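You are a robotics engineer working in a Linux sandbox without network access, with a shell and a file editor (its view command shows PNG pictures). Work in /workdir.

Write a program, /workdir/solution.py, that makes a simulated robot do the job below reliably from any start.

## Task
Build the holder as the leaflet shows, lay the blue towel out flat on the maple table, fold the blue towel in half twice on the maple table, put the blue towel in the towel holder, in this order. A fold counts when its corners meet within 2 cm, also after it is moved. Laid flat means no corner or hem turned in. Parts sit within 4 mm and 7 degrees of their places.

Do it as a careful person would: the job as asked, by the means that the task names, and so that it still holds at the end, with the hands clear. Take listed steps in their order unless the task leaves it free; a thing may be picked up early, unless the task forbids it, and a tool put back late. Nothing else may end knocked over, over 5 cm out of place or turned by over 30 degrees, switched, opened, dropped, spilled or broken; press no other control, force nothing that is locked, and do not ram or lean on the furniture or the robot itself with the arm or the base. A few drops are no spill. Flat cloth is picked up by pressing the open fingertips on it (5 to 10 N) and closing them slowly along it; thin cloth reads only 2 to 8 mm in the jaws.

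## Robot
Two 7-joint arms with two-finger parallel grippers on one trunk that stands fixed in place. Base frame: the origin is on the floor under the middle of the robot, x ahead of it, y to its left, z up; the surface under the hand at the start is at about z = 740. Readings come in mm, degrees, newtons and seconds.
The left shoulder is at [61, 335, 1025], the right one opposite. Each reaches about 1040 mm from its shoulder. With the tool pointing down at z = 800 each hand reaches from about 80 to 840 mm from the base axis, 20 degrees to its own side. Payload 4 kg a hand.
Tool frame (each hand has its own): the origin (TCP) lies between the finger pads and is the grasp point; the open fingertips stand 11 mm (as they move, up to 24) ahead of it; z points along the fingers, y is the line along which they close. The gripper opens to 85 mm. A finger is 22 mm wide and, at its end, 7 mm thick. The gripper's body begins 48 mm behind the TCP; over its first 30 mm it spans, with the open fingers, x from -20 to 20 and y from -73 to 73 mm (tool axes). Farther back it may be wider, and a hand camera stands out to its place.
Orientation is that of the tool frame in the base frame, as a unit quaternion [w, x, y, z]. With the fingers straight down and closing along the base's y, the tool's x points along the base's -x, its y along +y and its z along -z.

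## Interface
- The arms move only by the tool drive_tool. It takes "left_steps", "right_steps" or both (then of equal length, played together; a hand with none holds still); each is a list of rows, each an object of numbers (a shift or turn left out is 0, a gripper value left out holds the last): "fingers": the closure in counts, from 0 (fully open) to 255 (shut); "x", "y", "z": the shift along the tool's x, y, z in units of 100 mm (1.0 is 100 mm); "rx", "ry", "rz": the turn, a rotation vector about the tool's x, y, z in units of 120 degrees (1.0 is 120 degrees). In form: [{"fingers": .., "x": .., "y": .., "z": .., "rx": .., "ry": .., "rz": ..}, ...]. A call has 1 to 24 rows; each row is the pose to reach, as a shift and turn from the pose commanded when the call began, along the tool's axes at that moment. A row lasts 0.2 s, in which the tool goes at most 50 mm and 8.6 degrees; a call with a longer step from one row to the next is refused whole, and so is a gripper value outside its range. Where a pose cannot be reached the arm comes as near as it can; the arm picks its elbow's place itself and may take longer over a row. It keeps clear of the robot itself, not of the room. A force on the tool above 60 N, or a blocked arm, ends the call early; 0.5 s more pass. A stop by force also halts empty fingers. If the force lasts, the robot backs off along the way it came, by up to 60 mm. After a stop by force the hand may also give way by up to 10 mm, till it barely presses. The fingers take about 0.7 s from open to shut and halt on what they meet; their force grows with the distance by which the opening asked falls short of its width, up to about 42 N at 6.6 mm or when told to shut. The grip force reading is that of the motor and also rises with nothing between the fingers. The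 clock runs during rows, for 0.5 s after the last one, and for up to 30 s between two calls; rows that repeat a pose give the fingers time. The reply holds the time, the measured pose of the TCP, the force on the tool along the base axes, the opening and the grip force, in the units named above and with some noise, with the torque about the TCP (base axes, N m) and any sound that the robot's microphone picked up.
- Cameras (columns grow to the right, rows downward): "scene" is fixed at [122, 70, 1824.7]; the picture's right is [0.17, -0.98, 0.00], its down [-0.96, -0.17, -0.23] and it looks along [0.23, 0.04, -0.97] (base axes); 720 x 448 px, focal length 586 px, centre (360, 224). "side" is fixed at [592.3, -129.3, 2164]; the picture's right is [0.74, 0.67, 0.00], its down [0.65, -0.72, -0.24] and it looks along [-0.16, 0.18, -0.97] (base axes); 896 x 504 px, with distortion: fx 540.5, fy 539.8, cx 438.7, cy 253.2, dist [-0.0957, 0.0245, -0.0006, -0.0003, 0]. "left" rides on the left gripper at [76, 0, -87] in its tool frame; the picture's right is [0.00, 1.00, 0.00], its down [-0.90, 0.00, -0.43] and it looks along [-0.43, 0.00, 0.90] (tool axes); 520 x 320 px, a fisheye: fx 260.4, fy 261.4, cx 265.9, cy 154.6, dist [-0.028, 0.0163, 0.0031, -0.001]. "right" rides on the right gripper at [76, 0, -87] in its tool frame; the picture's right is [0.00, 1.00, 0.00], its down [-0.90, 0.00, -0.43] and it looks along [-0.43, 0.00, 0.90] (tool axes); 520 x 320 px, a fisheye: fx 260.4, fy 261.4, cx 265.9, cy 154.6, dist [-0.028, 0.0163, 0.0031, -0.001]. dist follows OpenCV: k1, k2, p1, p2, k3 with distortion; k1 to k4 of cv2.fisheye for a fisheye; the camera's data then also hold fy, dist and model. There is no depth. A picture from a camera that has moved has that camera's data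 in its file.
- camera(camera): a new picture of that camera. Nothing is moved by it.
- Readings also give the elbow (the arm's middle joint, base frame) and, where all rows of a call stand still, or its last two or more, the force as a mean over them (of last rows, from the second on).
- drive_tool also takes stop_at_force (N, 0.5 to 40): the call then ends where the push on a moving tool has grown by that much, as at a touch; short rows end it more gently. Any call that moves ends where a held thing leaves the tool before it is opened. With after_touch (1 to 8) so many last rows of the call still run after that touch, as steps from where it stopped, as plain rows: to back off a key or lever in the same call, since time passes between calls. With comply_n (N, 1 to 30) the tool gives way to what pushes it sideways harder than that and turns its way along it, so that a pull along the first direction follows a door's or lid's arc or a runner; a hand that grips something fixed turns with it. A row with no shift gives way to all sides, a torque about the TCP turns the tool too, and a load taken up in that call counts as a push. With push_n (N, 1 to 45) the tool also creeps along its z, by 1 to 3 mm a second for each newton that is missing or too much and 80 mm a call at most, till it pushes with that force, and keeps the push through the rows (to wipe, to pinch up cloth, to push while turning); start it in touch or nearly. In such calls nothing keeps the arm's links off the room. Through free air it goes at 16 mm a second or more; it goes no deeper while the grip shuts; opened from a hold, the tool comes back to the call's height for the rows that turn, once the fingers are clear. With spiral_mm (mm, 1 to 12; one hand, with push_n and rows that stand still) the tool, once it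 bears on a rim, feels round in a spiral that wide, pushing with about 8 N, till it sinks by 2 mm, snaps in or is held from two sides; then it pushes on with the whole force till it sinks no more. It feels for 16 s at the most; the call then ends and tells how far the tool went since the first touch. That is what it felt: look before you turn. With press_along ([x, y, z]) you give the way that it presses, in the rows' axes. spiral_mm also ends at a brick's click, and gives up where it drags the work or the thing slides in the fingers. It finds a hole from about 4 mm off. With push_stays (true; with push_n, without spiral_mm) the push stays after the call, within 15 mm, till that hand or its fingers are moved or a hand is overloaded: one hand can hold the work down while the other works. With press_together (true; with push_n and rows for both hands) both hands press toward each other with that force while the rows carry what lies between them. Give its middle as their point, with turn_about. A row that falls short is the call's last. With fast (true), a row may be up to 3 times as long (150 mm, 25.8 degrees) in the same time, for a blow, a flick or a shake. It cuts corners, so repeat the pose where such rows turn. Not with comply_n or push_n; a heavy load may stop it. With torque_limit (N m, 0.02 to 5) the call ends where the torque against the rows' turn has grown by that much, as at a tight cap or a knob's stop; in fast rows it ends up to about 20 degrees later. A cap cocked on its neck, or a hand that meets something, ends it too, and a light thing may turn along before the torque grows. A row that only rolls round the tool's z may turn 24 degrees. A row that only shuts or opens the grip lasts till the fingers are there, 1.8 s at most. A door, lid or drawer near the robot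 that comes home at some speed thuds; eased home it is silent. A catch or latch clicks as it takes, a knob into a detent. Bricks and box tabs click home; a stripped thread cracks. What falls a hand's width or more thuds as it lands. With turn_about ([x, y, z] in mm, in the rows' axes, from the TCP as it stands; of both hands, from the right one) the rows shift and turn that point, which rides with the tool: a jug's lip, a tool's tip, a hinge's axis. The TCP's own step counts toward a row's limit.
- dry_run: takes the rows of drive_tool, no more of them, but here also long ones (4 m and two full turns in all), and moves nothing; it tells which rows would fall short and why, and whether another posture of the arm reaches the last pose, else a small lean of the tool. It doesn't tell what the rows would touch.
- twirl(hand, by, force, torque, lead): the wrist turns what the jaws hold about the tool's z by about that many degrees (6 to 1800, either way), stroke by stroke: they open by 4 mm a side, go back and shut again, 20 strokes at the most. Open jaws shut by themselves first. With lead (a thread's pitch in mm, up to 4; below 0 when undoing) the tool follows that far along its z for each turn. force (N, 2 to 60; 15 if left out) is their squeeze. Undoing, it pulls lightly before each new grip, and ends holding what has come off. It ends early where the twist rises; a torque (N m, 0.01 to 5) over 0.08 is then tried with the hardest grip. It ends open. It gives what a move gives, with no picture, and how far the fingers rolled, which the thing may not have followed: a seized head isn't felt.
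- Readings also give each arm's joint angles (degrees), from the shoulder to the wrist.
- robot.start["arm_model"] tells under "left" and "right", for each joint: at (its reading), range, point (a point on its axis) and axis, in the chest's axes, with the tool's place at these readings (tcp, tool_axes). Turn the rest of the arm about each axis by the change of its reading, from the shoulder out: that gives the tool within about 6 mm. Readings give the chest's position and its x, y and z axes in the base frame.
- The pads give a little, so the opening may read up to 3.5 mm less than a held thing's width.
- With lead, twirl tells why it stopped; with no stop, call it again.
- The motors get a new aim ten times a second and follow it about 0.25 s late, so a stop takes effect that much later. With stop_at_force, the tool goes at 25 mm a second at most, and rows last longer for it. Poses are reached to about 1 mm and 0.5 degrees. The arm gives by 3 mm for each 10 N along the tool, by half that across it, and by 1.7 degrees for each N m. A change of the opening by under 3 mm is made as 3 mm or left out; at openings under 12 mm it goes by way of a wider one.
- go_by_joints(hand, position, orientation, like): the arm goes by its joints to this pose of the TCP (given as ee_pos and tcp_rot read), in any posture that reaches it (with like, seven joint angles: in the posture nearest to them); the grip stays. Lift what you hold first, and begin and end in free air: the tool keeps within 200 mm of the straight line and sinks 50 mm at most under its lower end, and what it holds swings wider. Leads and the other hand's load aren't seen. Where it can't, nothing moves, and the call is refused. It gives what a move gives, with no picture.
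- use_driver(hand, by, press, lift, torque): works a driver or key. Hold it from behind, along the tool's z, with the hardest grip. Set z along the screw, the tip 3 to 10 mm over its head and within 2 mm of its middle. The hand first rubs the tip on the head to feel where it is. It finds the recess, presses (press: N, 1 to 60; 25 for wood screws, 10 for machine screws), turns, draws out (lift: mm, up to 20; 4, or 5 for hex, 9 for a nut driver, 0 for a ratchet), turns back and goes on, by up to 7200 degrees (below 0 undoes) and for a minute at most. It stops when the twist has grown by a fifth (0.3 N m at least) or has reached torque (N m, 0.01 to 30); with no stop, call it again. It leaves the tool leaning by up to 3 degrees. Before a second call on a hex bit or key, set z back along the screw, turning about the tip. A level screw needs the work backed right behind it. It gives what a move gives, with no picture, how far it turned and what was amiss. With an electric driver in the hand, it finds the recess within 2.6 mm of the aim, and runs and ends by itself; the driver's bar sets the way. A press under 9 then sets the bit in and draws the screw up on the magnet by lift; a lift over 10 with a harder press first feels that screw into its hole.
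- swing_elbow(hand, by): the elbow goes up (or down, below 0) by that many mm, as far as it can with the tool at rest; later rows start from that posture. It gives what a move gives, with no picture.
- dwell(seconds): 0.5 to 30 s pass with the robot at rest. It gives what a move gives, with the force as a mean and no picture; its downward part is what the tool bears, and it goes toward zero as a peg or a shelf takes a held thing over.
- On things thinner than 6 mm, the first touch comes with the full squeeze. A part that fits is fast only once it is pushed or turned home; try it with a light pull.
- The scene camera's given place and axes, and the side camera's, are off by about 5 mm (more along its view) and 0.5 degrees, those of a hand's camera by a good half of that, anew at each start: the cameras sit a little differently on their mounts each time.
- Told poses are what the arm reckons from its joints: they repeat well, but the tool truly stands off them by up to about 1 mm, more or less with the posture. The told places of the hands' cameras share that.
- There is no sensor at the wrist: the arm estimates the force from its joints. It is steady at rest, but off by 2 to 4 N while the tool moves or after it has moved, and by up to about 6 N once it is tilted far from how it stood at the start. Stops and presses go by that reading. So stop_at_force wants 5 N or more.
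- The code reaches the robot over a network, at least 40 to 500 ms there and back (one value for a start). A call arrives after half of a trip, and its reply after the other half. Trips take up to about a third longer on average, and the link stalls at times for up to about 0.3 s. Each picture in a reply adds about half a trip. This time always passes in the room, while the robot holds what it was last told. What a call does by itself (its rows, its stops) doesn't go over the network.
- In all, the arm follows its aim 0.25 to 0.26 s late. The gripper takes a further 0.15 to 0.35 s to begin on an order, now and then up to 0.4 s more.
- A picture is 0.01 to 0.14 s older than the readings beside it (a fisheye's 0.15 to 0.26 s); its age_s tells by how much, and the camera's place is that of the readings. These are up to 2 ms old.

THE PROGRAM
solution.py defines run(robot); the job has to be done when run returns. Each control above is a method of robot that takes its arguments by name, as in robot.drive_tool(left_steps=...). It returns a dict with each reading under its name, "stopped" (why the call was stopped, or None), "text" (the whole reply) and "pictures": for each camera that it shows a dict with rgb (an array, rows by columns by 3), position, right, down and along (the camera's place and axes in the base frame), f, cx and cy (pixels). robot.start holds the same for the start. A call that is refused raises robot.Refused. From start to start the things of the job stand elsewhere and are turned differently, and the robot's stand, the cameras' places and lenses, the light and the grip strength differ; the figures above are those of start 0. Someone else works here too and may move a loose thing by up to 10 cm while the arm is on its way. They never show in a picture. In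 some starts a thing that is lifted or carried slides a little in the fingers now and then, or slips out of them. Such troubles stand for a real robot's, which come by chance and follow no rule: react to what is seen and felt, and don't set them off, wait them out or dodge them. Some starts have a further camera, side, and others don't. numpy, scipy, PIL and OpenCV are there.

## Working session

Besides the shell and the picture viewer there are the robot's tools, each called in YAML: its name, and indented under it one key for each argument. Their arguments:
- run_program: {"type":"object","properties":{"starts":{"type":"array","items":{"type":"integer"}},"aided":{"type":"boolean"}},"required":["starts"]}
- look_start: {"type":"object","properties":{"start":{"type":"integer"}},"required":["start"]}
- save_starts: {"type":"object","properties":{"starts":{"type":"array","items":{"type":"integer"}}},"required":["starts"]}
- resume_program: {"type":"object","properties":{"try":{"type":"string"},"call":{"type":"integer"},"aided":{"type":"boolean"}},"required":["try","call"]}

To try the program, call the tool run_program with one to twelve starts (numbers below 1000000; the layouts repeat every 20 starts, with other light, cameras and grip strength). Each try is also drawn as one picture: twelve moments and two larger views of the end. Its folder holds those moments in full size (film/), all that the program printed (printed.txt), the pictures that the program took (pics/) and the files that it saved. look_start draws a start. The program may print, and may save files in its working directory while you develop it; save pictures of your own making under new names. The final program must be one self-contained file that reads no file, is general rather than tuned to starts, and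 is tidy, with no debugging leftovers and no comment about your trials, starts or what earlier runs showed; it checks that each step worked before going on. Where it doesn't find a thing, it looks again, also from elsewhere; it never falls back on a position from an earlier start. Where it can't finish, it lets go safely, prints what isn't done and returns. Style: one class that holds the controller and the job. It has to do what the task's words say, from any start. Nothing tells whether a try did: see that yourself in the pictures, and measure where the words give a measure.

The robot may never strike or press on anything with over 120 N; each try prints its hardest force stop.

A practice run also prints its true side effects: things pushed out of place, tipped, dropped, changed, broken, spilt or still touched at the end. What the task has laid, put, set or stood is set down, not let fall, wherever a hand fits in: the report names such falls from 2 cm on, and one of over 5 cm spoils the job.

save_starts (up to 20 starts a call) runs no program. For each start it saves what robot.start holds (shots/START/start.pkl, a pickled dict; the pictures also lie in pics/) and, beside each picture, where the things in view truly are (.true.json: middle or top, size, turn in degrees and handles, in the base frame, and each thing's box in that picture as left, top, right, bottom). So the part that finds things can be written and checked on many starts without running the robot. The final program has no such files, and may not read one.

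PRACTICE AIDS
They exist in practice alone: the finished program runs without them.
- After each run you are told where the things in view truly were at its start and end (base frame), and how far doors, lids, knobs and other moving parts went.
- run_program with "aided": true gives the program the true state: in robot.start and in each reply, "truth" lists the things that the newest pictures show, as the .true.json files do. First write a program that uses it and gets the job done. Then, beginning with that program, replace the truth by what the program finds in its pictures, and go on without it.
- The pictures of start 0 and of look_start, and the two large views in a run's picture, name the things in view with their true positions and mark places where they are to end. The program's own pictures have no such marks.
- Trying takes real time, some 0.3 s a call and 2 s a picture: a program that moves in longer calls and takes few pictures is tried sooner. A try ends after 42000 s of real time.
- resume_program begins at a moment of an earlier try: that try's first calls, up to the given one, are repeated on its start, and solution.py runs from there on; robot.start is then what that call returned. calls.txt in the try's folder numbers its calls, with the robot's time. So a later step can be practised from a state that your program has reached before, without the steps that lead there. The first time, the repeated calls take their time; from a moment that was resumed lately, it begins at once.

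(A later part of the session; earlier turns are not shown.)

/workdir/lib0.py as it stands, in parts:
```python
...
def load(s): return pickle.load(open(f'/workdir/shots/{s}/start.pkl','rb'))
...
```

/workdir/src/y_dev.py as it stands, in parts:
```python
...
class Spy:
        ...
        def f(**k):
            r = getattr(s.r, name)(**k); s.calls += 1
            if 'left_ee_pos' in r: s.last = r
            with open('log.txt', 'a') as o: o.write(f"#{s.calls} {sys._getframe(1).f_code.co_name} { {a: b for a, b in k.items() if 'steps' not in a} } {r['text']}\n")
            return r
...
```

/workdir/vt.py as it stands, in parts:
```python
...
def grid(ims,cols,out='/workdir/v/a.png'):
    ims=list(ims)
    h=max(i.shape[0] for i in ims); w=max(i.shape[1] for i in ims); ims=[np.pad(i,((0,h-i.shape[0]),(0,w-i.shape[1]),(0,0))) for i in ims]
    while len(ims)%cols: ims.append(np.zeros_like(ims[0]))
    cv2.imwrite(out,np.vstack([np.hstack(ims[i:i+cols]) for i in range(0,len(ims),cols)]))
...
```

```bash
cd /workdir; cat e21.py; cat e20.py; for s in 1 22 35 46 54 63; do echo == $s; cut -c1-170 runs/031_start$s/say.txt; done
```

```text
def run(robot):
    J = Dev(Spy(robot)); h = 'left'; B = np.array(J.true('slat board')[0]['centre']); n = J.layout(); J.park('right')
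    def slats(): return [t for t in J.robot.truth if t['name'] in ('side slat', 'cross slat')]
    def views(xy, ds=(-45, 45)):
        for d in ds:
            J.travel({h: pose([xy[0] - 20, xy[1] + d + 55, 905], -270, -10)}, widths={h: 85}, hold=1); J.look(h)
    def fallen(xy, ds): views(xy, ds); J.say(str([{a: t[a] for a in t if a not in ('box', 'name')} for t in slats()]), [])
    views(B)
    for k in range(16):
        S = [t for t in slats() if t['tilt'] < 2 and abs(t['foot_top_z'][0] - 752) < 1.5 and t['size'][2] > 50]
        if not S: break
        S = max(S, key=lambda t: t['centre'][1]); slat = part(SIDE if 'side' in S['name'] else CROSS, S['centre'][:2], 752, wrap(S['yaw'] + 90, 0, 180))
        q = J.holding(slat, 0); J.travel({h: q + pose([0, 0, BITE + 12], 0)}, widths={h: 22}); J.go({h: q}, step=8, stop_at_force=10); J.grip([h], 0); t0 = J.reading['clock']
        up = q + pose([0, 0, 85], 0); far = pose([380, B[1] - 560, up[2]], -180)
        if k >= 13: far[1] = B[1] - [[60, 300, 190], [150, 20, 340], [420, 100, 560]][n % 3][k - 13]
        ok = J.go({h: up}) and J.go({h: far}, step=35) and (k >= 13 or J.go({h: up}, step=35))
        if not ok: J.say(f'{k} out {J.tip(h)-q[:3]} after {J.reading["clock"]-t0:.1f}', [])
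        if ok and k < 13:
            J.go({h: q + pose([0, 0, 35], 0)}); J.robot.camera(h); t = min(slats(), key=lambda t: np.linalg.norm(t['centre'] - J.tip(h)))
            J.say(f"{t['centre'][2] - slat.middle[2] - 35:.0f}", [])
            J.go({h: q + pose([0, 0, -1], 0)}, step=5, stop_at_force=9); J.let_go(h); J.robot.camera(h)
        else:
            xy = J.tip(h)[:2]; J.grip([h], 85); fallen(xy - [0, 25], (-60, 0, 60)); views(B)
class D(Dev):
    def find_slat(s, size):
        B = np.array(s.B)
        s.travel({'left': s.vantage('left', B[:2] + [-15, 0], 1060, -270)}, widths={'left': 85}, hold=1); s.look('left')
        S = [t for t in s.true('side slat' if size == SIDE else 'cross slat') if t['centre'][1] > 300]
        S = max(S, key=lambda t: t['centre'][1]); slat = part(size, S['centre'][:2], 752, S['yaw'] + 90)
        s.travel({'left': pose([*local(slat, -25, 55), 905], slat.yaw - 270, -10)}, hold=1); s.look('left')
        return slat
def run(robot):
    J = D(Spy(robot)); J.B = J.true('slat board')[0]['centre']
    try:
        J.build_holder()
        for yaw in (-180, -90):
            J.travel({'left': J.vantage('left', J.base.middle[:2] + [60, 60], 1030, yaw)}, widths={'left': 85}, hold=1); J.look('left')
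    except Failed as e: print('FAILED', e)
    open('mount.txt', 'w').write(repr({h: m.tolist() for h, m in J.mount.items()}))
== 1
0 #15 t35(46) 
-7 #29 t60(87) 
-5 #43 t84(145) 
0 #57 t108(203) 
4 out [ 0.6  0.1 85.7] after 1.3 #67 t122(229) stopped
[{'centre': [401.0, 501.0, 782.0], 'size': [10.0, 260.0, 60.0], 'yaw': -97.0, 'tilt': 0, 'foot_top_z': [752.0, 812.0]}, {'centre': [397.0, 461.0, 782.0], 'size': [10.0, 2
0 #88 t154(279) 
-6 #102 t179(316) 
7 out [-0.1 -0.6 84.3] after 1.2 #112 t194(336) stopped
[{'centre': [400.0, 503.0, 793.0], 'size': [10.0, 260.0, 60.0], 'yaw': -98.0, 'tilt': 8, 'foot_top_z': [752.0, 834.0]}, {'centre': [397.0, 461.0, 782.0], 'size': [10.0, 2
-2 #133 t224(380) 
1 #147 t247(414) 
-5 #161 t271(455) 
-5 #175 t297(523) 
12 out [-0.8 -2.9 84.1] after 1.6 #186 t312(550) stopped
[{'centre': [416.0, 596.0, 759.0], 'size': [10.0, 260.0, 60.0], 'yaw': 77.0, 'tilt': 118, 'foot_top_z': [740.0, 777.0]}, {'centre': [400.0, 459.0, 798.0], 'size': [10.0, 
[{'centre': [416.0, 596.0, 759.0], 'size': [10.0, 260.0, 60.0], 'yaw': 77.0, 'tilt': 118, 'foot_top_z': [740.0, 777.0]}, {'centre': [395.0, 417.0, 752.0], 'size': [10.0, 
[{'centre': [416.0, 596.0, 759.0], 'size': [10.0, 260.0, 60.0], 'yaw': 77.0, 'tilt': 118, 'foot_top_z': [740.0, 777.0]}, {'centre': [394.0, 418.0, 752.0], 'size': [10.0, 
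== 22
-9 #15 t35(48) 
1 out [  -2.  -310.1   86.6] after 3.4 #26 t51(75) stopped
[{'centre': [386.0, 228.0, 748.0], 'size': [10.0, 260.0, 60.0], 'yaw': 147.0, 'tilt': 91, 'foot_top_z': [740.0, 756.0]}, {'centre': [392.0, 469.0, 782.0], 'size': [10.0, 
2 out [-0.6 -0.3 84.4] after 1.1 #43 t74(113) stopped
[{'centre': [386.0, 228.0, 748.0], 'size': [10.0, 260.0, 60.0], 'yaw': 147.0, 'tilt': 91, 'foot_top_z': [740.0, 756.0]}, {'centre': [393.0, 469.0, 782.0], 'size': [10.0, 
-8 #64 t105(181) 
-14 #78 t128(229) 
-11 #92 t150(267) 
-13 #106 t172(300) 
-16 #120 t194(336) 
-8 #134 t218(370) 
-11 #148 t241(404) 
-8 #162 t263(438) 
-12 #176 t287(486) 
-17 #190 t310(540) 
[{'centre': [386.0, 228.0, 748.0], 'size': [10.0, 260.0, 60.0], 'yaw': 147.0, 'tilt': 91, 'foot_top_z': [740.0, 756.0]}, {'centre': [386.0, 10.0, 745.0], 'size': [10.0, 2
[{'centre': [386.0, 227.0, 748.0], 'size': [10.0, 260.0, 60.0], 'yaw': 141.0, 'tilt': 91, 'foot_top_z': [740.0, 756.0]}, {'centre': [386.0, 10.0, 745.0], 'size': [10.0, 2
== 35
0 out [-0.2 -0.7 85.2] after 1.1 #10 t19(23) stopped
[{'centre': [416.0, 451.0, 782.0], 'size': [10.0, 260.0, 60.0], 'yaw': -102.0, 'tilt': 0, 'foot_top_z': [752.0, 812.0]}, {'centre': [409.0, 411.0, 782.0], 'size': [10.0, 
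0 #31 t50(72) 
-5 #45 t73(114) 
-4 #59 t96(170) 
0 #73 t118(220) 
-5 #87 t144(266) 
6 out [ -35.7 -599.5   82.4] after 5.4 #98 t162(291) stopped
[{'centre': [381.0, -102.0, 770.0], 'size': [10.0, 260.0, 60.0], 'yaw': -92.0, 'tilt': 0, 'foot_top_z': [740.0, 800.0]}, {'centre': [409.0, 411.0, 782.0], 'size': [10.0, 
-6 #119 t197(338) 
-7 #133 t218(371) 
-13 #147 t241(403) 
-14 #161 t264(439) 
-14 #175 t287(485) 
-6 #189 t312(532) 
[{'centre': [381.0, -102.0, 770.0], 'size': [10.0, 260.0, 60.0], 'yaw': -92.0, 'tilt': 0, 'foot_top_z': [740.0, 800.0]}, {'centre': [406.0, 410.0, 782.0], 'size': [10.0, 
[{'centre': [381.0, -102.0, 770.0], 'size': [10.0, 260.0, 60.0], 'yaw': -92.0, 'tilt': 0, 'foot_top_z': [740.0, 800.0]}, {'centre': [379.0, 149.0, 748.0], 'size': [10.0, 
== 46
-3 #15 t36(48) 
1 #29 t61(89) 
2 out [  -1.9 -101.5   85.5] after 2.0 #40 t75(116) stopped
[{'centre': [374.0, 512.0, 773.0], 'size': [10.0, 260.0, 60.0], 'yaw': 93.0, 'tilt': 90, 'foot_top_z': [768.0, 778.0]}, {'centre': [390.0, 461.0, 782.0], 'size': [10.0, 2
-20 #61 t106(187) 
-6 #75 t128(236) 
-5 #89 t151(277) 
-6 #103 t176(316) 
-13 #117 t199(350) 
-6 #131 t221(382) 
9 out [ -12.3 -528.7   83.2] after 4.8 #142 t238(405) stopped
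[{'centre': [374.0, 512.0, 773.0], 'size': [10.0, 260.0, 60.0], 'yaw': 92.0, 'tilt': 90, 'foot_top_z': [768.0, 778.0]}, {'centre': [383.0, -7.0, 770.0], 'size': [10.0, 26
10 out [ 0.1  0.5 84.3] after 1.1 #159 t262(434) stopped
[{'centre': [373.0, 599.0, 745.0], 'size': [10.0, 260.0, 60.0], 'yaw': 167.0, 'tilt': 90, 'foot_top_z': [740.0, 750.0]}, {'centre': [383.0, -7.0, 770.0], 'size': [10.0, 2
== 54
0 #15 t37(47) 
0 #29 t62(89) 
0 #43 t87(140) 
0 #57 t111(202) 
0 #71 t136(250) 
0 #85 t160(290) 
0 #99 t185(328) 
1 #113 t211(364) 
1 #127 t237(399) 
0 #141 t262(435) 
1 #155 t288(488) 
0 #169 t312(537) 
1 #183 t338(586) 
[{'centre': [374.0, 9.0, 745.0], 'size': [10.0, 260.0, 60.0], 'yaw': 16.0, 'tilt': 90, 'foot_top_z': [740.0, 750.0]}, {'centre': [359.0, 465.0, 782.0], 'size': [10.0, 260
[{'centre': [374.0, 9.0, 745.0], 'size': [10.0, 260.0, 60.0], 'yaw': 16.0, 'tilt': 90, 'foot_top_z': [740.0, 750.0]}, {'centre': [381.0, 383.0, 759.0], 'size': [10.0, 260
[{'centre': [374.0, 9.0, 745.0], 'size': [10.0, 260.0, 60.0], 'yaw': 16.0, 'tilt': 90, 'foot_top_z': [740.0, 750.0]}, {'centre': [381.0, 383.0, 759.0], 'size': [10.0, 260
== 63
-1 #15 t38(49) 
-1 #29 t64(96) 
-7 #43 t91(155) 
3 out [-0.7 -0.4 84.8] after 1.4 #53 t108(192) stopped
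[{'centre': [394.0, 503.0, 782.0], 'size': [10.0, 260.0, 60.0], 'yaw': -90.0, 'tilt': 0, 'foot_top_z': [752.0, 812.0]}, {'centre': [395.0, 463.0, 782.0], 'size': [10.0, 2
4 out [-0.2 -0.7 85.4] after 1.3 #70 t134(234) stopped
[{'centre': [393.0, 502.0, 782.0], 'size': [10.0, 260.0, 60.0], 'yaw': -90.0, 'tilt': 0, 'foot_top_z': [752.0, 812.0]}, {'centre': [395.0, 463.0, 782.0], 'size': [10.0, 2
0 #91 t170(285) 
6 out [-0.3  0.3 84.8] after 1.3 #101 t186(307) stopped
[{'centre': [392.0, 503.0, 782.0], 'size': [10.0, 260.0, 60.0], 'yaw': -90.0, 'tilt': 0, 'foot_top_z': [752.0, 812.0]}, {'centre': [395.0, 463.0, 782.0], 'size': [10.0, 2
0 #122 t224(357) 
8 out [  -9.1 -424.2   85.6] after 7.6 #134 t248(387) stopped
[{'centre': [384.0, 15.0, 770.0], 'size': [10.0, 260.0, 60.0], 'yaw': -89.0, 'tilt': 0, 'foot_top_z': [740.0, 800.0]}, {'centre': [395.0, 463.0, 782.0], 'size': [10.0, 26
9 out [ -10.1 -402.6   85.3] after 7.3 #153 t281(431) stopped
[{'centre': [384.0, 15.0, 770.0], 'size': [10.0, 260.0, 60.0], 'yaw': -89.0, 'tilt': 0, 'foot_top_z': [740.0, 800.0]}, {'centre': [383.0, 0.0, 770.0], 'size': [10.0, 260.
-6 #174 t317(494) 
2 #188 t341(537) 
-16 #202 t366(585) 
[{'centre': [384.0, 15.0, 770.0], 'size': [10.0, 260.0, 60.0], 'yaw': -89.0, 'tilt': 0, 'foot_top_z': [740.0, 800.0]}, {'centre': [383.0, 0.0, 770.0], 'size': [10.0, 260.
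[{'centre': [384.0, 15.0, 770.0], 'size': [10.0, 260.0, 60.0], 'yaw': -89.0, 'tilt': 0, 'foot_top_z': [740.0, 800.0]}, {'centre': [383.0, 0.0, 770.0], 'size': [10.0, 260.
```

```bash
cd /workdir; cat vt.py mock.py; cat motion.py cloth0.py cloth1.py
```

```text
import glob,pickle,sys,time,numpy as np,cv2
def build(*parts):
    ns={}; exec(''.join(open(f'/workdir/src/{p}.py').read() for p in parts),ns); return ns
def pics(run,start,pat): return [(f.split('_')[-2],pickle.load(open(f,'rb'))) for f in sorted(glob.glob(f'/workdir/runs/{run:03d}_start{start}/p*{pat}*.pkl'))]
def pix(view,P):
    x,y,z=np.moveaxis((P-view.place)@view.axes,-1,0); r=np.hypot(x,y)+1e-9; a=np.arctan2(r,z); s=a*np.polyval([*view.dist[::-1],1],a*a)/r
    return np.stack([x*s,y*s],-1)*view.focal+view.centre
def draw(J,view,things,k=2):
    im=cv2.cvtColor(cv2.resize((255*(view.grey/255)**0.7).astype(np.uint8),None,fx=k,fy=k,interpolation=cv2.INTER_CUBIC),cv2.COLOR_GRAY2BGR)
    for t in things:
        P,N,f,w=J.edges(view,t,[o for o in things if o is not t],2.5)
        for p,e,ww in zip(pix(view,P),f,w): cv2.circle(im,tuple(((p+0.5)*k-0.5).round().astype(int)),1,(0,255,0) if abs(e)<0.6 and ww>0.1 else (0,255,255) if abs(e)<1.2 and ww>0.1 else (0,0,255),-1)
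    return im
def grid(ims,cols,out='/workdir/v/a.png'):
    ims=list(ims)
    h=max(i.shape[0] for i in ims); w=max(i.shape[1] for i in ims); ims=[np.pad(i,((0,h-i.shape[0]),(0,w-i.shape[1]),(0,0))) for i in ims]
    while len(ims)%cols: ims.append(np.zeros_like(ims[0]))
    cv2.imwrite(out,np.vstack([np.hstack(ims[i:i+cols]) for i in range(0,len(ims),cols)]))
def col(m): return cv2.applyColorMap(np.clip(128+127*m,0,255).astype(np.uint8),cv2.COLORMAP_JET)
"""Kinematic stand-in for smoke tests: python mock.py layout [layout...]"""
import sys,os,pickle,json,glob,numpy as np,cv2,importlib.util,io,contextlib,traceback
from scipy.spatial.transform import Rotation as Ro
sp=importlib.util.spec_from_file_location('sol','/workdir/solution.py'); S=importlib.util.module_from_spec(sp); sp.loader.exec_module(S)
class Mock:
    class Refused(Exception): pass
    def __init__(s,n):
        st=pickle.load(open(f'/workdir/shots/{n}/start.pkl','rb')); T={}
        for f in glob.glob(f'/workdir/shots/{n}/**/*.true.json',recursive=True):
            j=json.load(open(f))
            for t in (j if isinstance(j,list) else j['things']):
                if 'centre' in t: T[(t['name'],tuple(t['centre']))]=t
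        s.T=list(T.values()); s.P={}
        for i,t in enumerate(s.T):
            sz={'towel holder':S.BASE,'side slat':S.SIDE,'cross slat':S.CROSS,'slat board':(290,140,12)}.get(t['name'])
            if sz: s.P[i]=S.part(sz,t['centre'][:2],752 if sz[1]==10 else 740,t['yaw']+90)
            if t['name']=='towel holder': s.base=s.P[i]
        s.towel=S.part((392,275,2),(390,[t for t in s.T if t['name']=='blue towel'][0]['centre'][1]),740,88)
        s.H={h:dict(p=np.array(st[h+'_ee_pos']),R=np.diag([-1.,1,-1]),w=85.,yaw=0.,held=None) for h in S.HANDS}
        for h in S.HANDS: s.H[h]['R']=S.frame(-180); s.H[h]['yaw']=-180.
        s.t=0; s.calls=0; s.pics=0; s.start=s.read(); s.start['truth']=s.truth()
    def truth(s):
        for i,p in s.P.items(): s.T[i]=dict(s.T[i],centre=p.middle.round().tolist(),yaw=p.yaw-90,tilt=0)
        return s.T
    def read(s,stopped=None):
        r={'stopped':stopped,'text':'','clock':s.t,'chest position':[0,0,1025]}
        for h,H in s.H.items():
            sh=np.array([61,335 if h=='left' else -335,1025]); w=H['p']-309*H['R'][:,2]; q=S.bearing(w-sh)-180-H['yaw']
            far=np.linalg.norm(w-sh); lean=np.degrees(np.arccos((w-sh)[2]/far)-np.arccos(np.clip((421**2+far**2-314**2)/(842*far),-1,1)))
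            if s.calls>3 and lean<3: print('   MOCK lean',h,round(lean),H['p'].round(),s.calls)
            if s.calls>3 and (abs(q)>178 or not 262<np.linalg.norm(w-sh)<712): print('   MOCK reach',h,round(q),round(np.linalg.norm(w-sh)),H['p'].round())
            r.update({h+'_ee_pos':H['p'].tolist(),h+'_tcp_rot':np.roll(Ro.from_matrix(H['R']).as_quat(),1).tolist(),h+'_grip_width':H['w'],h+'_contact_force':[0,0,0],h+'_elbow':sh.tolist(),h+'_joint angles':[0,20,0,0,0,0]+[q if h=='left' else -q]})
        return r
    def dwell(s,seconds): s.t+=seconds; return s.read()
    def drive_tool(s,stop_at_force=None,push_n=None,**k):
        stopped=None; s.calls+=1
        for h,H in s.H.items():
            rows=k.get(h+'_steps')
            if not rows: continue
            assert 1<=len(rows)<=24; p0,R0=H['p'].copy(),H['R'].copy()
            for r in rows:
                p=p0+R0@np.array([r['x'],r['y'],r['z']])*100; R=R0@Ro.from_rotvec(np.array([r['rx'],r['ry'],r['rz']])*120,degrees=True).as_matrix()
                if np.linalg.norm(p-H['p'])>50.01*(3 if k.get('fast') else 1) or S.angle_between(R,H['R'])>8.61*(3 if k.get('fast') else 1): raise s.Refused(f'step {np.linalg.norm(p-H["p"])} {S.angle_between(R,H["R"])}')
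                H['p'],H['R']=p,R; H['yaw']=S.wrap(Ro.from_matrix(R*[-1,1,-1]).as_euler('ZXY',degrees=True)[0],H['yaw']); tip=p+24*R[:,2]
                if 'fingers' in r:
                    H['w']=85*(1-r['fingers']/255)
                    if H['w']>11: H['held']=None
                    elif H['held'] is None:
                        for P in s.P.values():
                            if P.size[1]==10 and np.linalg.norm((P.middle-tip)[:2])<8 and tip[2]<815: H['held']=(P,tip[2]-P.middle[2])
                    H['w']=10. if H['held'] else max(H['w'],2.5)
                if H['held']:
                    P,dz=H['held']; P.middle=tip-[0,0,dz]; P.yaw=H['yaw']+180; d=(P.middle-s.base.middle)@S.spin(s.base.yaw)
                    if stop_at_force:
                        floor=(747 if np.hypot(d[0],abs(d[1])-98)<2 else 753 if abs(abs(d[1])-98)<2 else 759) if P.size==S.SIDE else (759 if np.hypot(d[0]-110,d[1])<2 else 783 if abs(d[0]-110)<2 else 807)
                        e=floor-(P.middle[2]-P.size[2]/2)
                        if e>0: H['p'][2]+=e; P.middle[2]+=e; stopped='force'; break
            if push_n: H['p'][2]+=742-(H['p']+24*H['R'][:,2])[2]
        s.t+=0.2*max(len(k.get(h+'_steps',[])) for h in S.HANDS)+0.7
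        return s.read(stopped)
    def camera(s,camera):
        s.pics+=1
        if camera not in s.H: return {'pictures':{camera:{}},'truth':s.truth()}
        H=s.H[camera]; R=H['R']; A=R@np.array([[0,1,0],[-0.9015,0,-0.4328],[-0.4328,0,0.9015]]).T; o=H['p']+R@[76,0,-87]
        x,y=np.meshgrid((np.arange(520)-260)/260,(np.arange(320)-160)/260); a=np.hypot(x,y)+1e-9; D=np.dstack([x/a*np.sin(a),y/a*np.sin(a),np.cos(a)])@A.T
        at=lambda z:o+D*((z-o[2])/np.minimum(D[...,2],-1e-3))[...,None]
        im=np.zeros((320,520,3))+[215,180,120]; G=at(742); m=S.inside(s.towel,G[...,:2]); im[m]=[60,110,170]
        im[m&(((G[...,:2]-s.towel.middle[:2])@S.heading(s.towel.yaw+90)+120)%39.5<13)]=[215,210,195]
        for P in sorted(s.P.values(),key=lambda P:(P.size[1]==10,-np.linalg.norm(P.middle-o))):
            im[S.hits(P,o,o+D)]=[225,220,205] if P.size[1]==140 else [80,50,32]; G=at(P.middle[2]+P.size[2]/2)[...,:2]
            if P.size[1]!=140: im[S.inside(P,G)]=[150,105,75]
            if P.size==S.SIDE: im[S.inside(S.part((12,10,1),S.local(P,110),0,P.yaw),G)]=[40,25,15]
            if P.size==S.BASE:
                for sg in (1,-1): im[S.inside(S.part(S.GROOVE,S.local(P,0,sg*98),0,P.yaw),G)]=[40,22,15]
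        return {'truth':s.truth(),'pictures':{camera:dict(rgb=im.astype(np.uint8),position=o,right=A[:,0],down=A[:,1],along=A[:,2],f=260,fy=260,cx=260,cy=160,dist=[0,0,0,0])}}
os.makedirs('/tmp/mock',exist_ok=True); os.chdir('/tmp/mock')
for n in sys.argv[1:]:
    m=Mock(int(n)); out=io.StringIO()
    try:
        with contextlib.redirect_stdout(out): S.run(m)
    except Exception: out.write('CRASH '+traceback.format_exc()[-900:])
    L=out.getvalue().split('\n'); bad=[i for i,l in enumerate(L) if 'CRASH' in l]
    print(n,'t',round(m.t),'calls',m.calls,'pics',m.pics,*(L if os.environ.get('V') else [l for l in L if 'MOCK' in l or 'FAIL' in l or 'ot done' in l][:4]+(L[bad[0]:] if bad else [])),sep='\n' if bad or os.environ.get('V') else ' ')
import numpy as np, cv2, time, pickle
from scipy.spatial.transform import Rotation
HANDS = ('left', 'right')
TIP = 24.0
WRIST = 309.0
REACH = (268.0, 705.0)
TABLE = 740.0

def frame(yaw, pitch=0.0, roll=0.0):
    return Rotation.from_euler('ZXY', [yaw, roll, 180 - pitch], degrees=True).as_matrix()
def heading(deg): return np.array([np.cos(np.radians(deg)), np.sin(np.radians(deg))])
def bearing(v): return float(np.degrees(np.arctan2(v[1], v[0])))
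def wrap(deg, about=0.0, period=360.0): return about + (deg - about + period / 2) % period - period / 2
def unit(v): return np.asarray(v, float) / (np.linalg.norm(v) + 1e-12)
def ext(w): return 24 - 57 * (np.cos(np.radians(6)) - np.sqrt(1 - (w / 114 - 0.1045) ** 2))
def pose(p, yaw, pitch=0.0, roll=0.0): return np.array([*p, yaw, pitch, roll], float)

class Motion:
    """pose = (x, y, z of the shut fingertips, yaw, pitch, roll)"""
    def __init__(s, robot):
        s.robot = robot; s.r = robot.start; s.n = 0; s.T = time.time()
        if 'left_ee_pos' not in s.r: s.r = robot.dwell(seconds=0.5)
        s.shoulder = {'left': np.array([61, 335, 1025.]), 'right': np.array([61, -335, 1025.])}
        s.cmd = {}; s.at = {}
        for h in HANDS: s.sync(h)
    def sync(s, h):
        R = s.rot(h); s.cmd[h] = (s.pos(h), R)
        y, r, p = Rotation.from_matrix(R @ np.diag([-1., 1, -1])).as_euler('ZXY', degrees=True)
        q7 = s.r[h + '_joint angles'][6] * (1 if h == 'left' else -1)
        fore = s.pos(h) - WRIST * R[:, 2] - np.array(s.r[h + '_elbow'])
        s.at[h] = pose(s.tip(h), wrap(y, bearing(fore) - 180 - q7), -p, r)
    def pos(s, h): return np.array(s.r[h + '_ee_pos'], float)
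    def rot(s, h):
        w, x, y, z = s.r[h + '_tcp_rot']; return Rotation.from_quat([x, y, z, w]).as_matrix()
    def tip(s, h): return s.pos(h) + TIP * s.rot(h)[:, 2]
    def force(s, h): return np.array(s.r[h + '_contact_force'], float)
    def width(s, h): return s.r[h + '_grip_width']
    def span(s, h, q): return np.linalg.norm(q[:3] - (TIP + WRIST) * frame(*q[3:])[:, 2] - s.shoulder[h])
    def tool(s, h, q):
        R = frame(*q[3:]); v = q[:3] - s.shoulder[h]; r = np.linalg.norm(v); l = TIP + WRIST
        lo, hi = (np.arccos(np.clip((r * r + l * l - d * d) / (2 * l * r), -1, 1)) for d in REACH)
        phi = np.arccos(np.clip(R[:, 2] @ v / r, -1, 1))
        R = Rotation.from_rotvec(unit(np.cross(v, R[:, 2])) * (np.clip(phi, lo, hi) - phi)).as_matrix() @ R
        return q[:3] - TIP * R[:, 2], R
    def play(s, paths, widths=None, **k):
        n = len(next(iter(paths.values())))
        for i in range(0, n, 24):
            rows = {}
            for h, path in paths.items():
                p0, R0 = s.cmd[h]; rr = []
                for j in range(i, min(n, i + 24)):
                    p, R = s.tool(h, path[j])
                    d = R0.T @ (p - p0) / 100; v = Rotation.from_matrix(R0.T @ R).as_rotvec(degrees=True) / 120
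                    r = dict(zip(('x', 'y', 'z', 'rx', 'ry', 'rz'), map(float, (*d, *v))))
                    if widths and h in widths: r['fingers'] = float(np.clip(255 * (1 - np.broadcast_to(widths[h], n)[j] / 85), 0, 255))
                    rr.append(r)
                rows[h + '_steps'] = rr
            s.r = s.robot.drive_tool(**rows, **k)
            ok = not s.r['stopped']
            for h, path in paths.items():
                q = path[min(n, i + 24) - 1]; p, R = s.tool(h, q)
                off = np.linalg.norm(s.pos(h) - p); ao = np.degrees(Rotation.from_matrix(R.T @ s.rot(h)).magnitude())
                if 'push_n' in k and ao < 3:
                    s.at[h] = pose(s.tip(h), *q[3:]); s.cmd[h] = (s.pos(h) + 0.3 * k['push_n'] * R[:, 2], R)
                    s.at[h][:3] += 0.3 * k['push_n'] * R[:, 2]
                elif s.r['stopped'] or off > 8 or ao > 3:
                    if not s.r['stopped']: print('   SHORT', h, round(off), round(ao), s.r[h + '_joint angles'], [l[:200] for l in s.r['text'].split('\n') if 'row' in l])
                    s.sync(h); ok = False
                else:
                    s.at[h] = q.copy(); s.cmd[h] = (p if off < 1.5 else s.pos(h), R if ao < 0.7 else s.rot(h))
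            if not ok: return False
        return True
    def trace(s, curve, step=40.0, turn=7.5, hold=0, widths=None, ease=False, **k):
        t = np.linspace(0, 1, 41); fine = [curve(u) for u in t]; cost = np.zeros(40)
        for h in fine[0]:
            T = [s.tool(h, f[h]) for f in fine]
            cost = np.maximum(cost, [max(np.linalg.norm(b[0] - a[0]) / step, np.degrees(Rotation.from_matrix(a[1].T @ b[1]).magnitude()) / turn) for a, b in zip(T, T[1:])])
        total = np.concatenate([[0], np.cumsum(cost + 1e-6)])
        n = max(1, int(np.ceil(total[-1] + (2 if ease else 0))))
        gains = np.ones(n)
        if ease and n > 4: gains[[0, 1, -2, -1]] = (0.33, 0.67, 0.67, 0.33)
        rows = [curve(u) for u in np.interp(np.cumsum(gains) / gains.sum() * total[-1], total, t)]
        rows += rows[-1:] * hold
        return s.play({h: [r[h] for r in rows] for h in fine[0]}, widths, **k)
    def go(s, goals, **k):
        start = {h: s.at[h].copy() for h in goals}
        return s.trace(lambda u: {h: start[h] + u * (goals[h] - start[h]) for h in goals}, **k)
    def shift(s, hands, d, **k):
        return s.go({h: s.at[h] + [*d, 0, 0, 0] for h in hands}, **k)
    def snap(s, cam, tag=''):
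        r = s.robot.camera(camera=cam); c = dict(r['pictures'][cam]); s.n += 1
        c['reading'] = {k: v for k, v in s.r.items() if k not in ('pictures', 'text', 'arm_model')}
        if 'truth' in r: c['truth'] = r['truth']; s.r['truth'] = r['truth']
        pickle.dump(c, open(f'p{s.n:03d}_{cam}_{tag}.pkl', 'wb'))
        return c
    def say(s, tag, hs=HANDS):
        print(tag, 't', s.r['clock'], f'({time.time()-s.T:.0f})', (s.r['stopped'] or '')[:20], *[f"{h[0]}: {s.tip(h).round(1).tolist()} F{s.r[h+'_contact_force']} w{s.r[h+'_grip_width']}" for h in hs], flush=True)
    def towel(s):
        for t in s.r.get('truth', []):
            if t['name'] == 'blue towel': return t
    def tw(s):
        t = s.towel(); print('   towel', t and {k: t[k] for k in t if k in ('own_corners', 'top_z', 'lies_open')}, flush=True)
        return t and np.array(t['own_corners'])
class Cloth(Motion):
    def azimuth(s, h, p): return bearing(np.asarray(p)[:2] - s.shoulder[h][:2])
    def grasp_pose(s, h, xy, inward, turn=0.0, end=None, yaw=None):
        end = xy if end is None else end
        if yaw is None: yaw = wrap(bearing(inward), (s.azimuth(h, xy) + s.azimuth(h, end) - turn) / 2 - 180, 180)
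        else: yaw = wrap(yaw, s.azimuth(h, xy) - 180)
        for pitch in sorted(np.arange(-40, 41, 2.0), key=abs):
            q = pose([*xy, TABLE], yaw, pitch)
            if REACH[0] + 2 < s.span(h, q) < REACH[1] - 2: return q
    def pinch(s, goals, w, push=7, high=45):
        hs = list(goals)
        def at(h, v, z):
            q = goals[h].copy(); R = frame(*q[3:])
            q[:3] += (TIP - ext(v)) * R[:, 2]; q[2] += z + 11 * abs(R[2, 0]); return q
        assert s.go({h: at(h, w, high) for h in hs}, widths={h: w for h in hs}, hold=1)
        s.go({h: at(h, w, 3) for h in hs}, step=22)
        s.play({h: [s.at[h]] * 3 for h in hs}, push_n=push); s.say('  press', hs)
        vs = np.linspace(w, 0, int(w / 6) + 1)[1:]
        s.play({h: [s.at[h] + at(h, v, 0) - at(h, w, 0) for v in vs] for h in hs}, {h: vs for h in hs}, push_n=push); s.say('  shut', hs)
    def pair(s):
        a, b = s.at['left'], s.at['right']
        return (a[:3] + b[:3]) / 2, bearing(a[:2] - b[:2]), np.linalg.norm(a[:2] - b[:2])
    def carry(s, centre, angle, gap, splay=0.0, **k):
        c0, a0, g0 = s.pair(); da = wrap(angle - a0); q0 = {h: s.at[h].copy() for h in HANDS}
        def curve(u):
            c = c0 + u * (np.asarray(centre) - c0); d = np.array([*heading(a0 + u * da), 0]) * (g0 + u * (gap - g0)) / 2; out = {}
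            for h, sg in zip(HANDS, (1, -1)):
                y = q0[h][3] + da; lean = -sg * splay * np.array([np.sin(np.radians(y)), np.cos(np.radians(y))])
                out[h] = pose(c + sg * d, q0[h][3] + u * da, *(q0[h][4:] + u * (lean - q0[h][4:])))
            return out
        return s.trace(curve, **k)
    def stretch(s, limit, force=5):
        a, b = s.at['left'], s.at['right']; d = unit(a[:3] - b[:3]); e = np.array([*d, 0, 0, 0]) * (limit - np.linalg.norm(a[:3] - b[:3])) / 2
        s.go({'left': a + e, 'right': b - e}, step=4, stop_at_force=force)
        g = np.linalg.norm(s.tip('left') - s.tip('right')); s.say(f'stretch {g:.0f}'); return g
    def unpinch(s, hs, w, outward, push=4):
        s.go({h: s.at[h] * [1, 1, 0, 1, 1, 1] + [0, 0, 743 + 11 * abs(s.rot(h)[2, 0]), 0, 0, 0] for h in hs}, step=10)
        s.play({h: [s.at[h]] * 2 for h in hs}, push_n=push); s.say('  press', hs)
        vs = np.linspace(0, w, int(w / 6) + 1)[1:]
        s.play({h: [s.at[h] + [*((TIP - ext(v)) * s.rot(h)[:, 2] + np.array([*outward[h], 0]) * v / 2), 0, 0, 0] for v in vs] for h in hs}, {h: vs for h in hs}, push_n=push); s.say('  open', hs)
        s.shift(hs, [0, 0, 70], step=25)
    def look(s, y=150):
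        s.go({'left':pose([400,y,980],-180,-20),'right':pose([400,-200,950],-150)},widths={h:85 for h in HANDS}); s.snap('left'); return s.tw()
class Cloth1(Cloth):
    def pinch(s, goals, w, push=7, high=45, slide=None, rate=6):
        hs = list(goals); slide = slide or {h: (0, 0) for h in hs}
        def at(h, v, z):
            q = goals[h].copy(); R = frame(*q[3:])
            q[:3] += (TIP - ext(v)) * R[:, 2]; q[2] += z + 11 * abs(R[2, 0]); q[:2] += np.array(slide[h]) * (w - v) / 2; return q
        assert s.go({h: at(h, w, high) for h in hs}, widths={h: w for h in hs}, hold=1)
        s.go({h: at(h, w, 3) for h in hs}, step=22)
        s.play({h: [s.at[h]] * 3 for h in hs}, push_n=push); s.say('  press', hs)
        vs = np.linspace(w, 0, int(w / rate) + 1)[1:]
        s.play({h: [s.at[h] + at(h, v, 0) - at(h, w, 0) for v in vs] for h in hs}, {h: vs for h in hs}, push_n=push); s.say('  shut', hs)
    def look(s, y=150):
        s.go({'left':pose([330,y,980],-180,-20),'right':pose([400,-200,950],-150)},widths={h:85 for h in HANDS}); s.snap('left'); return s.tw()
    def spread(s, tag):
        s.snap('side', tag); t = s.towel(); C = np.array(t['own_corners'])
        D = np.linalg.norm(C[:, None] - C[None], axis=2)
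        print(tag, 'max', D.max().round(), 'mean', C.mean(0).round().tolist(), (C - C[1]).astype(int).tolist(), 'top', t['top_z'], f'({time.time()-s.T:.0f})', flush=True)
    def shape(s, tag):
        s.snap('side', tag); t = s.towel(); C = np.array(t['own_corners']); d = lambda i, j: round(float(np.linalg.norm(C[i] - C[j])))
        print(tag, C.astype(int).tolist(), 'long', d(0, 3), d(1, 2), 'short', d(0, 1), d(2, 3), 'diag', d(0, 2), d(1, 3), 'top', t['top_z'], t['lies_open'], flush=True)
        return C[:, :2]
    def tug(s, a, c, far, push=8):
        u = unit(a - c); yaw = -180
        g = {'left': pose([*a, 743], yaw), 'right': pose([*c, 743], yaw)}
        s.go({h: g[h] + [0, 0, 50, 0, 0, 0] for h in HANDS}, widths={h: 0 for h in HANDS}, hold=1)
        s.go(g, step=22); s.play({h: [s.at[h]] * 3 for h in HANDS}, push_n=push)
        s.play({h: [s.at[h] + [*(sg * u * far * k / 5), 0, 0, 0, 0] for k in range(1, 6)] for h, sg in zip(HANDS, (1, -1))}, push_n=push); s.say('tug'); s.shape('held')
        s.shift(HANDS, [0, 0, 50], step=25)
```

```bash
cd /workdir; cat > t7.py <<'E'
from vt import *
import re
sets=[]
for run in (30,31):
  for d in sorted(glob.glob(f'runs/{run:03d}_start*')):
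    st=int(d.split('start')[1]); fs=sorted(glob.glob(d+'/p*.pkl')); tags=[f.split('_')[-1][:-4] for f in fs]
    print(run,st,len(fs),''.join(t[0] for t in tags))
E
python t7.py; grep -n "left the tool\|leaves" runs/031_start63/log.txt | head -3 | cut -c1-900
```

```text
30 1 36 rrrrrrrrrrrrrrrvvvvrrrrrrvvvvrrvvvvr
30 22 28 rrrrrrrvvvvrrrrrrrrrrrrrrrrr
30 35 24 rrrrrrrrrrrrrrrrrrrrrrrr
30 41 24 rrrrrrrrrrrrrrrrrrrrrrrr
30 46 32 rrrrrrrrrrrrrvvvvrrrrrrvvvvrrrrr
31 1 47 vv<<<<<<<<vvvvv<<<<vvvvv<<<<<<<<vvvvvvvvvvvvvvv
31 22 44 vv<<vvvvvvvvvv<<<<<<<<<<<<<<<<<<<<vvvvvvvvvv
31 35 44 vvvvvvv<<<<<<<<<<vvvvv<<<<<<<<<<<<vvvvvvvvvv
31 46 33 vv<<<<vvvvv<<<<<<<<<<<<vvvvvvvvvv
31 54 43 vv<<<<<<<<<<<<<<<<<<<<<<<<<<vvvvvvvvvvvvvvv
31 63 53 vv<<<<<<vvvvvvvvvv<<vvvvv<<vvvvvvvvvv<<<<<<vvvvvvvvvv
917:stopped in row 2 (left hand): the held thing left the tool; the commanded pose is now the measured one
1162:stopped in row 2 (left hand): the held thing left the tool; the commanded pose is now the measured one
1651:stopped in row 2 (left hand): the held thing left the tool; the commanded pose is now the measured one
```

```bash
cd /workdir; cat > t7.py <<'E'
from vt import *
from itertools import groupby
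sets=[]
for run in (30,31):
  for d in sorted(glob.glob(f'runs/{run:03d}_start*')):
    st=int(d.split('start')[1]); fs=sorted(glob.glob(d+'/p*.pkl'))
    for v,g in groupby(fs,lambda f:f.endswith('views.pkl')):
        g=list(g)
        if not v: continue
        if run==30: sets+=[g[i:i+4] for i in range(0,len(g),4)]
        else:
            if g[0]==fs[0]: sets.append(g[:2]); g=g[2:]
            for i in range(0,len(g),5): sets+=[g[i:i+3],g[i+3:i+5]]
pickle.dump(sets,open('v/sets.pkl','wb')); print(len(sets))
for k,g in enumerate(sets):
    T={}
    for f in g:
        c=pickle.load(open(f,'rb'))
    t=[(t['name'][0],[int(a) for a in t['centre']],int(t['yaw']),t['tilt']) for t in c['truth'] if t['name'].endswith('slat') and (t['tilt']>1 or t['foot_top_z'][0]!=752)]
    if t and len(g)>2: print(k,g[0][5:17],int(c['position'][1]),t)
E
python t7.py
```

```text
64
1 030_start1/p 547 [('s', [409, 484, 789], -97, 39), ('s', [397, 460, 782], -97, 4)]
2 030_start1/p 548 [('s', [409, 484, 789], -97, 39), ('s', [397, 460, 782], -97, 4), ('c', [394, 310, 747], -95, 87)]
3 030_start22/ 556 [('s', [399, 370, 751], 104, 102)]
4 030_start46/ 548 [('s', [389, 485, 789], -91, 39), ('s', [392, 459, 782], -91, 4)]
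5 030_start46/ 547 [('s', [389, 485, 789], -91, 39), ('s', [392, 459, 782], -91, 4)]
9 031_start1/p 534 [('s', [400, 503, 793], -98, 8)]
11 031_start1/p 579 [('s', [416, 596, 759], 77, 118), ('s', [400, 459, 798], -97, 0)]
13 031_start1/p 345 [('s', [416, 596, 759], 77, 118), ('s', [395, 417, 752], 83, 103)]
15 031_start1/p 475 [('s', [416, 596, 759], 77, 118), ('s', [394, 418, 752], 83, 103), ('c', [374, 373, 752], 83, 102)]
18 031_start22/ 231 [('s', [386, 228, 748], 147, 91)]
20 031_start22/ 502 [('s', [386, 228, 748], 147, 91)]
22 031_start22/ 81 [('s', [386, 228, 748], 147, 91), ('s', [386, 10, 745], 23, 90)]
24 031_start22/ 401 [('s', [386, 227, 748], 141, 91), ('s', [386, 10, 745], 23, 90), ('c', [389, 331, 746], -78, 89)]
29 031_start35/ -115 [('s', [381, -102, 770], -92, 0)]
31 031_start35/ 386 [('s', [381, -102, 770], -92, 0), ('c', [377, 292, 752], 78, 95)]
33 031_start35/ 145 [('s', [381, -102, 770], -92, 0), ('s', [379, 149, 748], 61, 92), ('c', [377, 292, 752], 78, 95)]
36 031_start46/ 434 [('s', [374, 512, 773], 93, 90)]
38 031_start46/ -32 [('s', [374, 512, 773], 92, 90), ('s', [383, -7, 770], -89, 0)]
40 031_start46/ 456 [('s', [373, 599, 745], 167, 90), ('s', [383, -7, 770], -89, 0), ('c', [394, 449, 773], -72, 90)]
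43 031_start54/ 79 [('s', [374, 9, 745], 16, 90)]
45 031_start54/ 400 [('s', [374, 9, 745], 16, 90), ('s', [381, 383, 759], -94, 61)]
47 031_start54/ -60 [('s', [374, 9, 745], 16, 90), ('s', [381, 383, 759], -94, 61), ('c', [387, -133, 764], -90, 90)]
56 031_start63/ 113 [('s', [384, 15, 770], -89, 0)]
58 031_start63/ 95 [('s', [384, 15, 770], -89, 0), ('s', [383, 0, 770], -91, 0)]
60 031_start63/ 436 [('s', [384, 15, 770], -89, 0), ('s', [383, 0, 770], -91, 0)]
62 031_start63/ 197 [('s', [384, 15, 770], -89, 0), ('s', [383, 0, 770], -91, 0), ('c', [382, 202, 749], 66, 92)]
```

```bash
cd /workdir; cat > t8.py <<'E'
from vt import *
sets=pickle.load(open('v/sets.pkl','rb'))
ims=[]
for k,i in eval(sys.argv[1]):
    c=pickle.load(open(sets[k][i],'rb')); im=c['rgb'][...,::-1].copy(); cv2.putText(im,f'{k}',(5,20),0,0.7,(0,0,255),2); ims.append(im)
grid(ims,3)
E
python t8.py "[(1,0),(1,2),(9,1),(11,1),(36,1),(40,1),(47,0),(47,2),(33,1)]"
```

```text
(no output)
```

View /workdir/v/a.png

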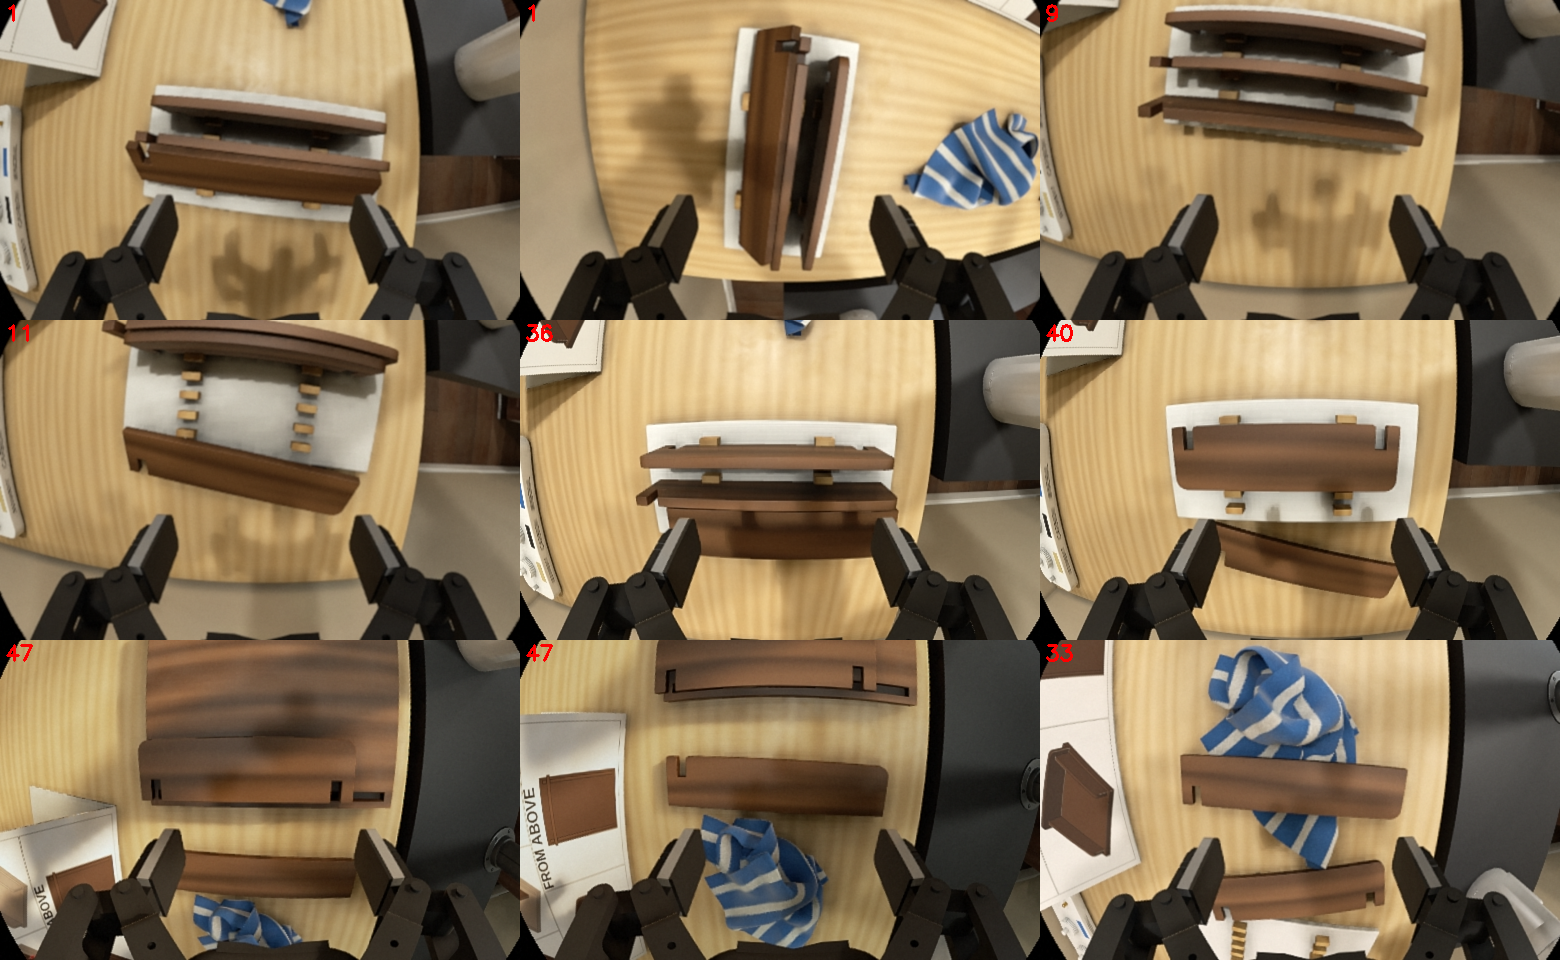

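```bash
cd /workdir; python -c "import scipy,cv2,numpy;print(scipy.__version__,cv2.__version__,numpy.__version__)"; python - <<'E'
import pickle
sets=pickle.load(open('v/sets.pkl','rb'))
c=pickle.load(open(sets[47][0],'rb'))
for t in c['truth']: print({k:v for k,v in t.items() if k!='box'})
print(c['reading']['left_ee_pos'],c['position'])
E
cat runs/031_start1/printed.txt | tail -30 | cut -c1-400; ls runs/031_start1 | grep -v pkl
```

```text
1.16.1 4.12.0 2.3.5
{'name': 'towel holder', 'centre': [355.0, -202.0, 749.0], 'size': [224.0, 284.0, 19.0], 'yaw': -91.0, 'tilt': 0, 'foot_top_z': [740.0, 759.0]}
{'name': 'side slat', 'centre': [374.0, 9.0, 745.0], 'size': [10.0, 260.0, 60.0], 'yaw': 16.0, 'tilt': 90, 'foot_top_z': [740.0, 750.0]}
{'name': 'side slat', 'centre': [381.0, 383.0, 759.0], 'size': [10.0, 260.0, 60.0], 'yaw': -94.0, 'tilt': 61, 'foot_top_z': [740.0, 778.0]}
{'name': 'cross slat', 'centre': [387.0, -133.0, 764.0], 'size': [10.0, 236.0, 68.0], 'yaw': -90.0, 'tilt': 90, 'foot_top_z': [759.0, 769.0]}
{'name': 'blue towel', 'centre': [382.0, 135.0, 759.0], 'corners': [[329.0, 96.0, 743.0], [462.0, 45.0, 741.0], [446.0, 212.0, 756.0], [352.0, 297.0, 741.0]], 'top_z': 809.0, 'own_corners': [[462.0, 45.0, 741.0], [402.0, 133.0, 741.0], [352.0, 297.0, 741.0], [473.0, 137.0, 741.0]], 'lies_open': 0.27}
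{'name': 'maple table', 'top': [585.0, 120.0, 740.0], 'size': [1260.0, 780.0], 'yaw': -90.0}
{'name': 'towel holder', 'top': [337.0, -202.0, 759.0], 'size': [180.0, 240.0], 'yaw': -91.0}
{'name': 'towel holder leaflet', 'centre': [688.0, 108.0, 873.0], 'size': [420.0, 193.0, 265.0], 'yaw': -99.0, 'tilt': 0, 'foot_top_z': [740.0, 1005.0]}
[360.4, -121.1, 929.3] [ 360.2 -180.5 1027.7]
calls.txt
film
film.png
log.txt
pics
printed.txt
say.txt
solution.py
```

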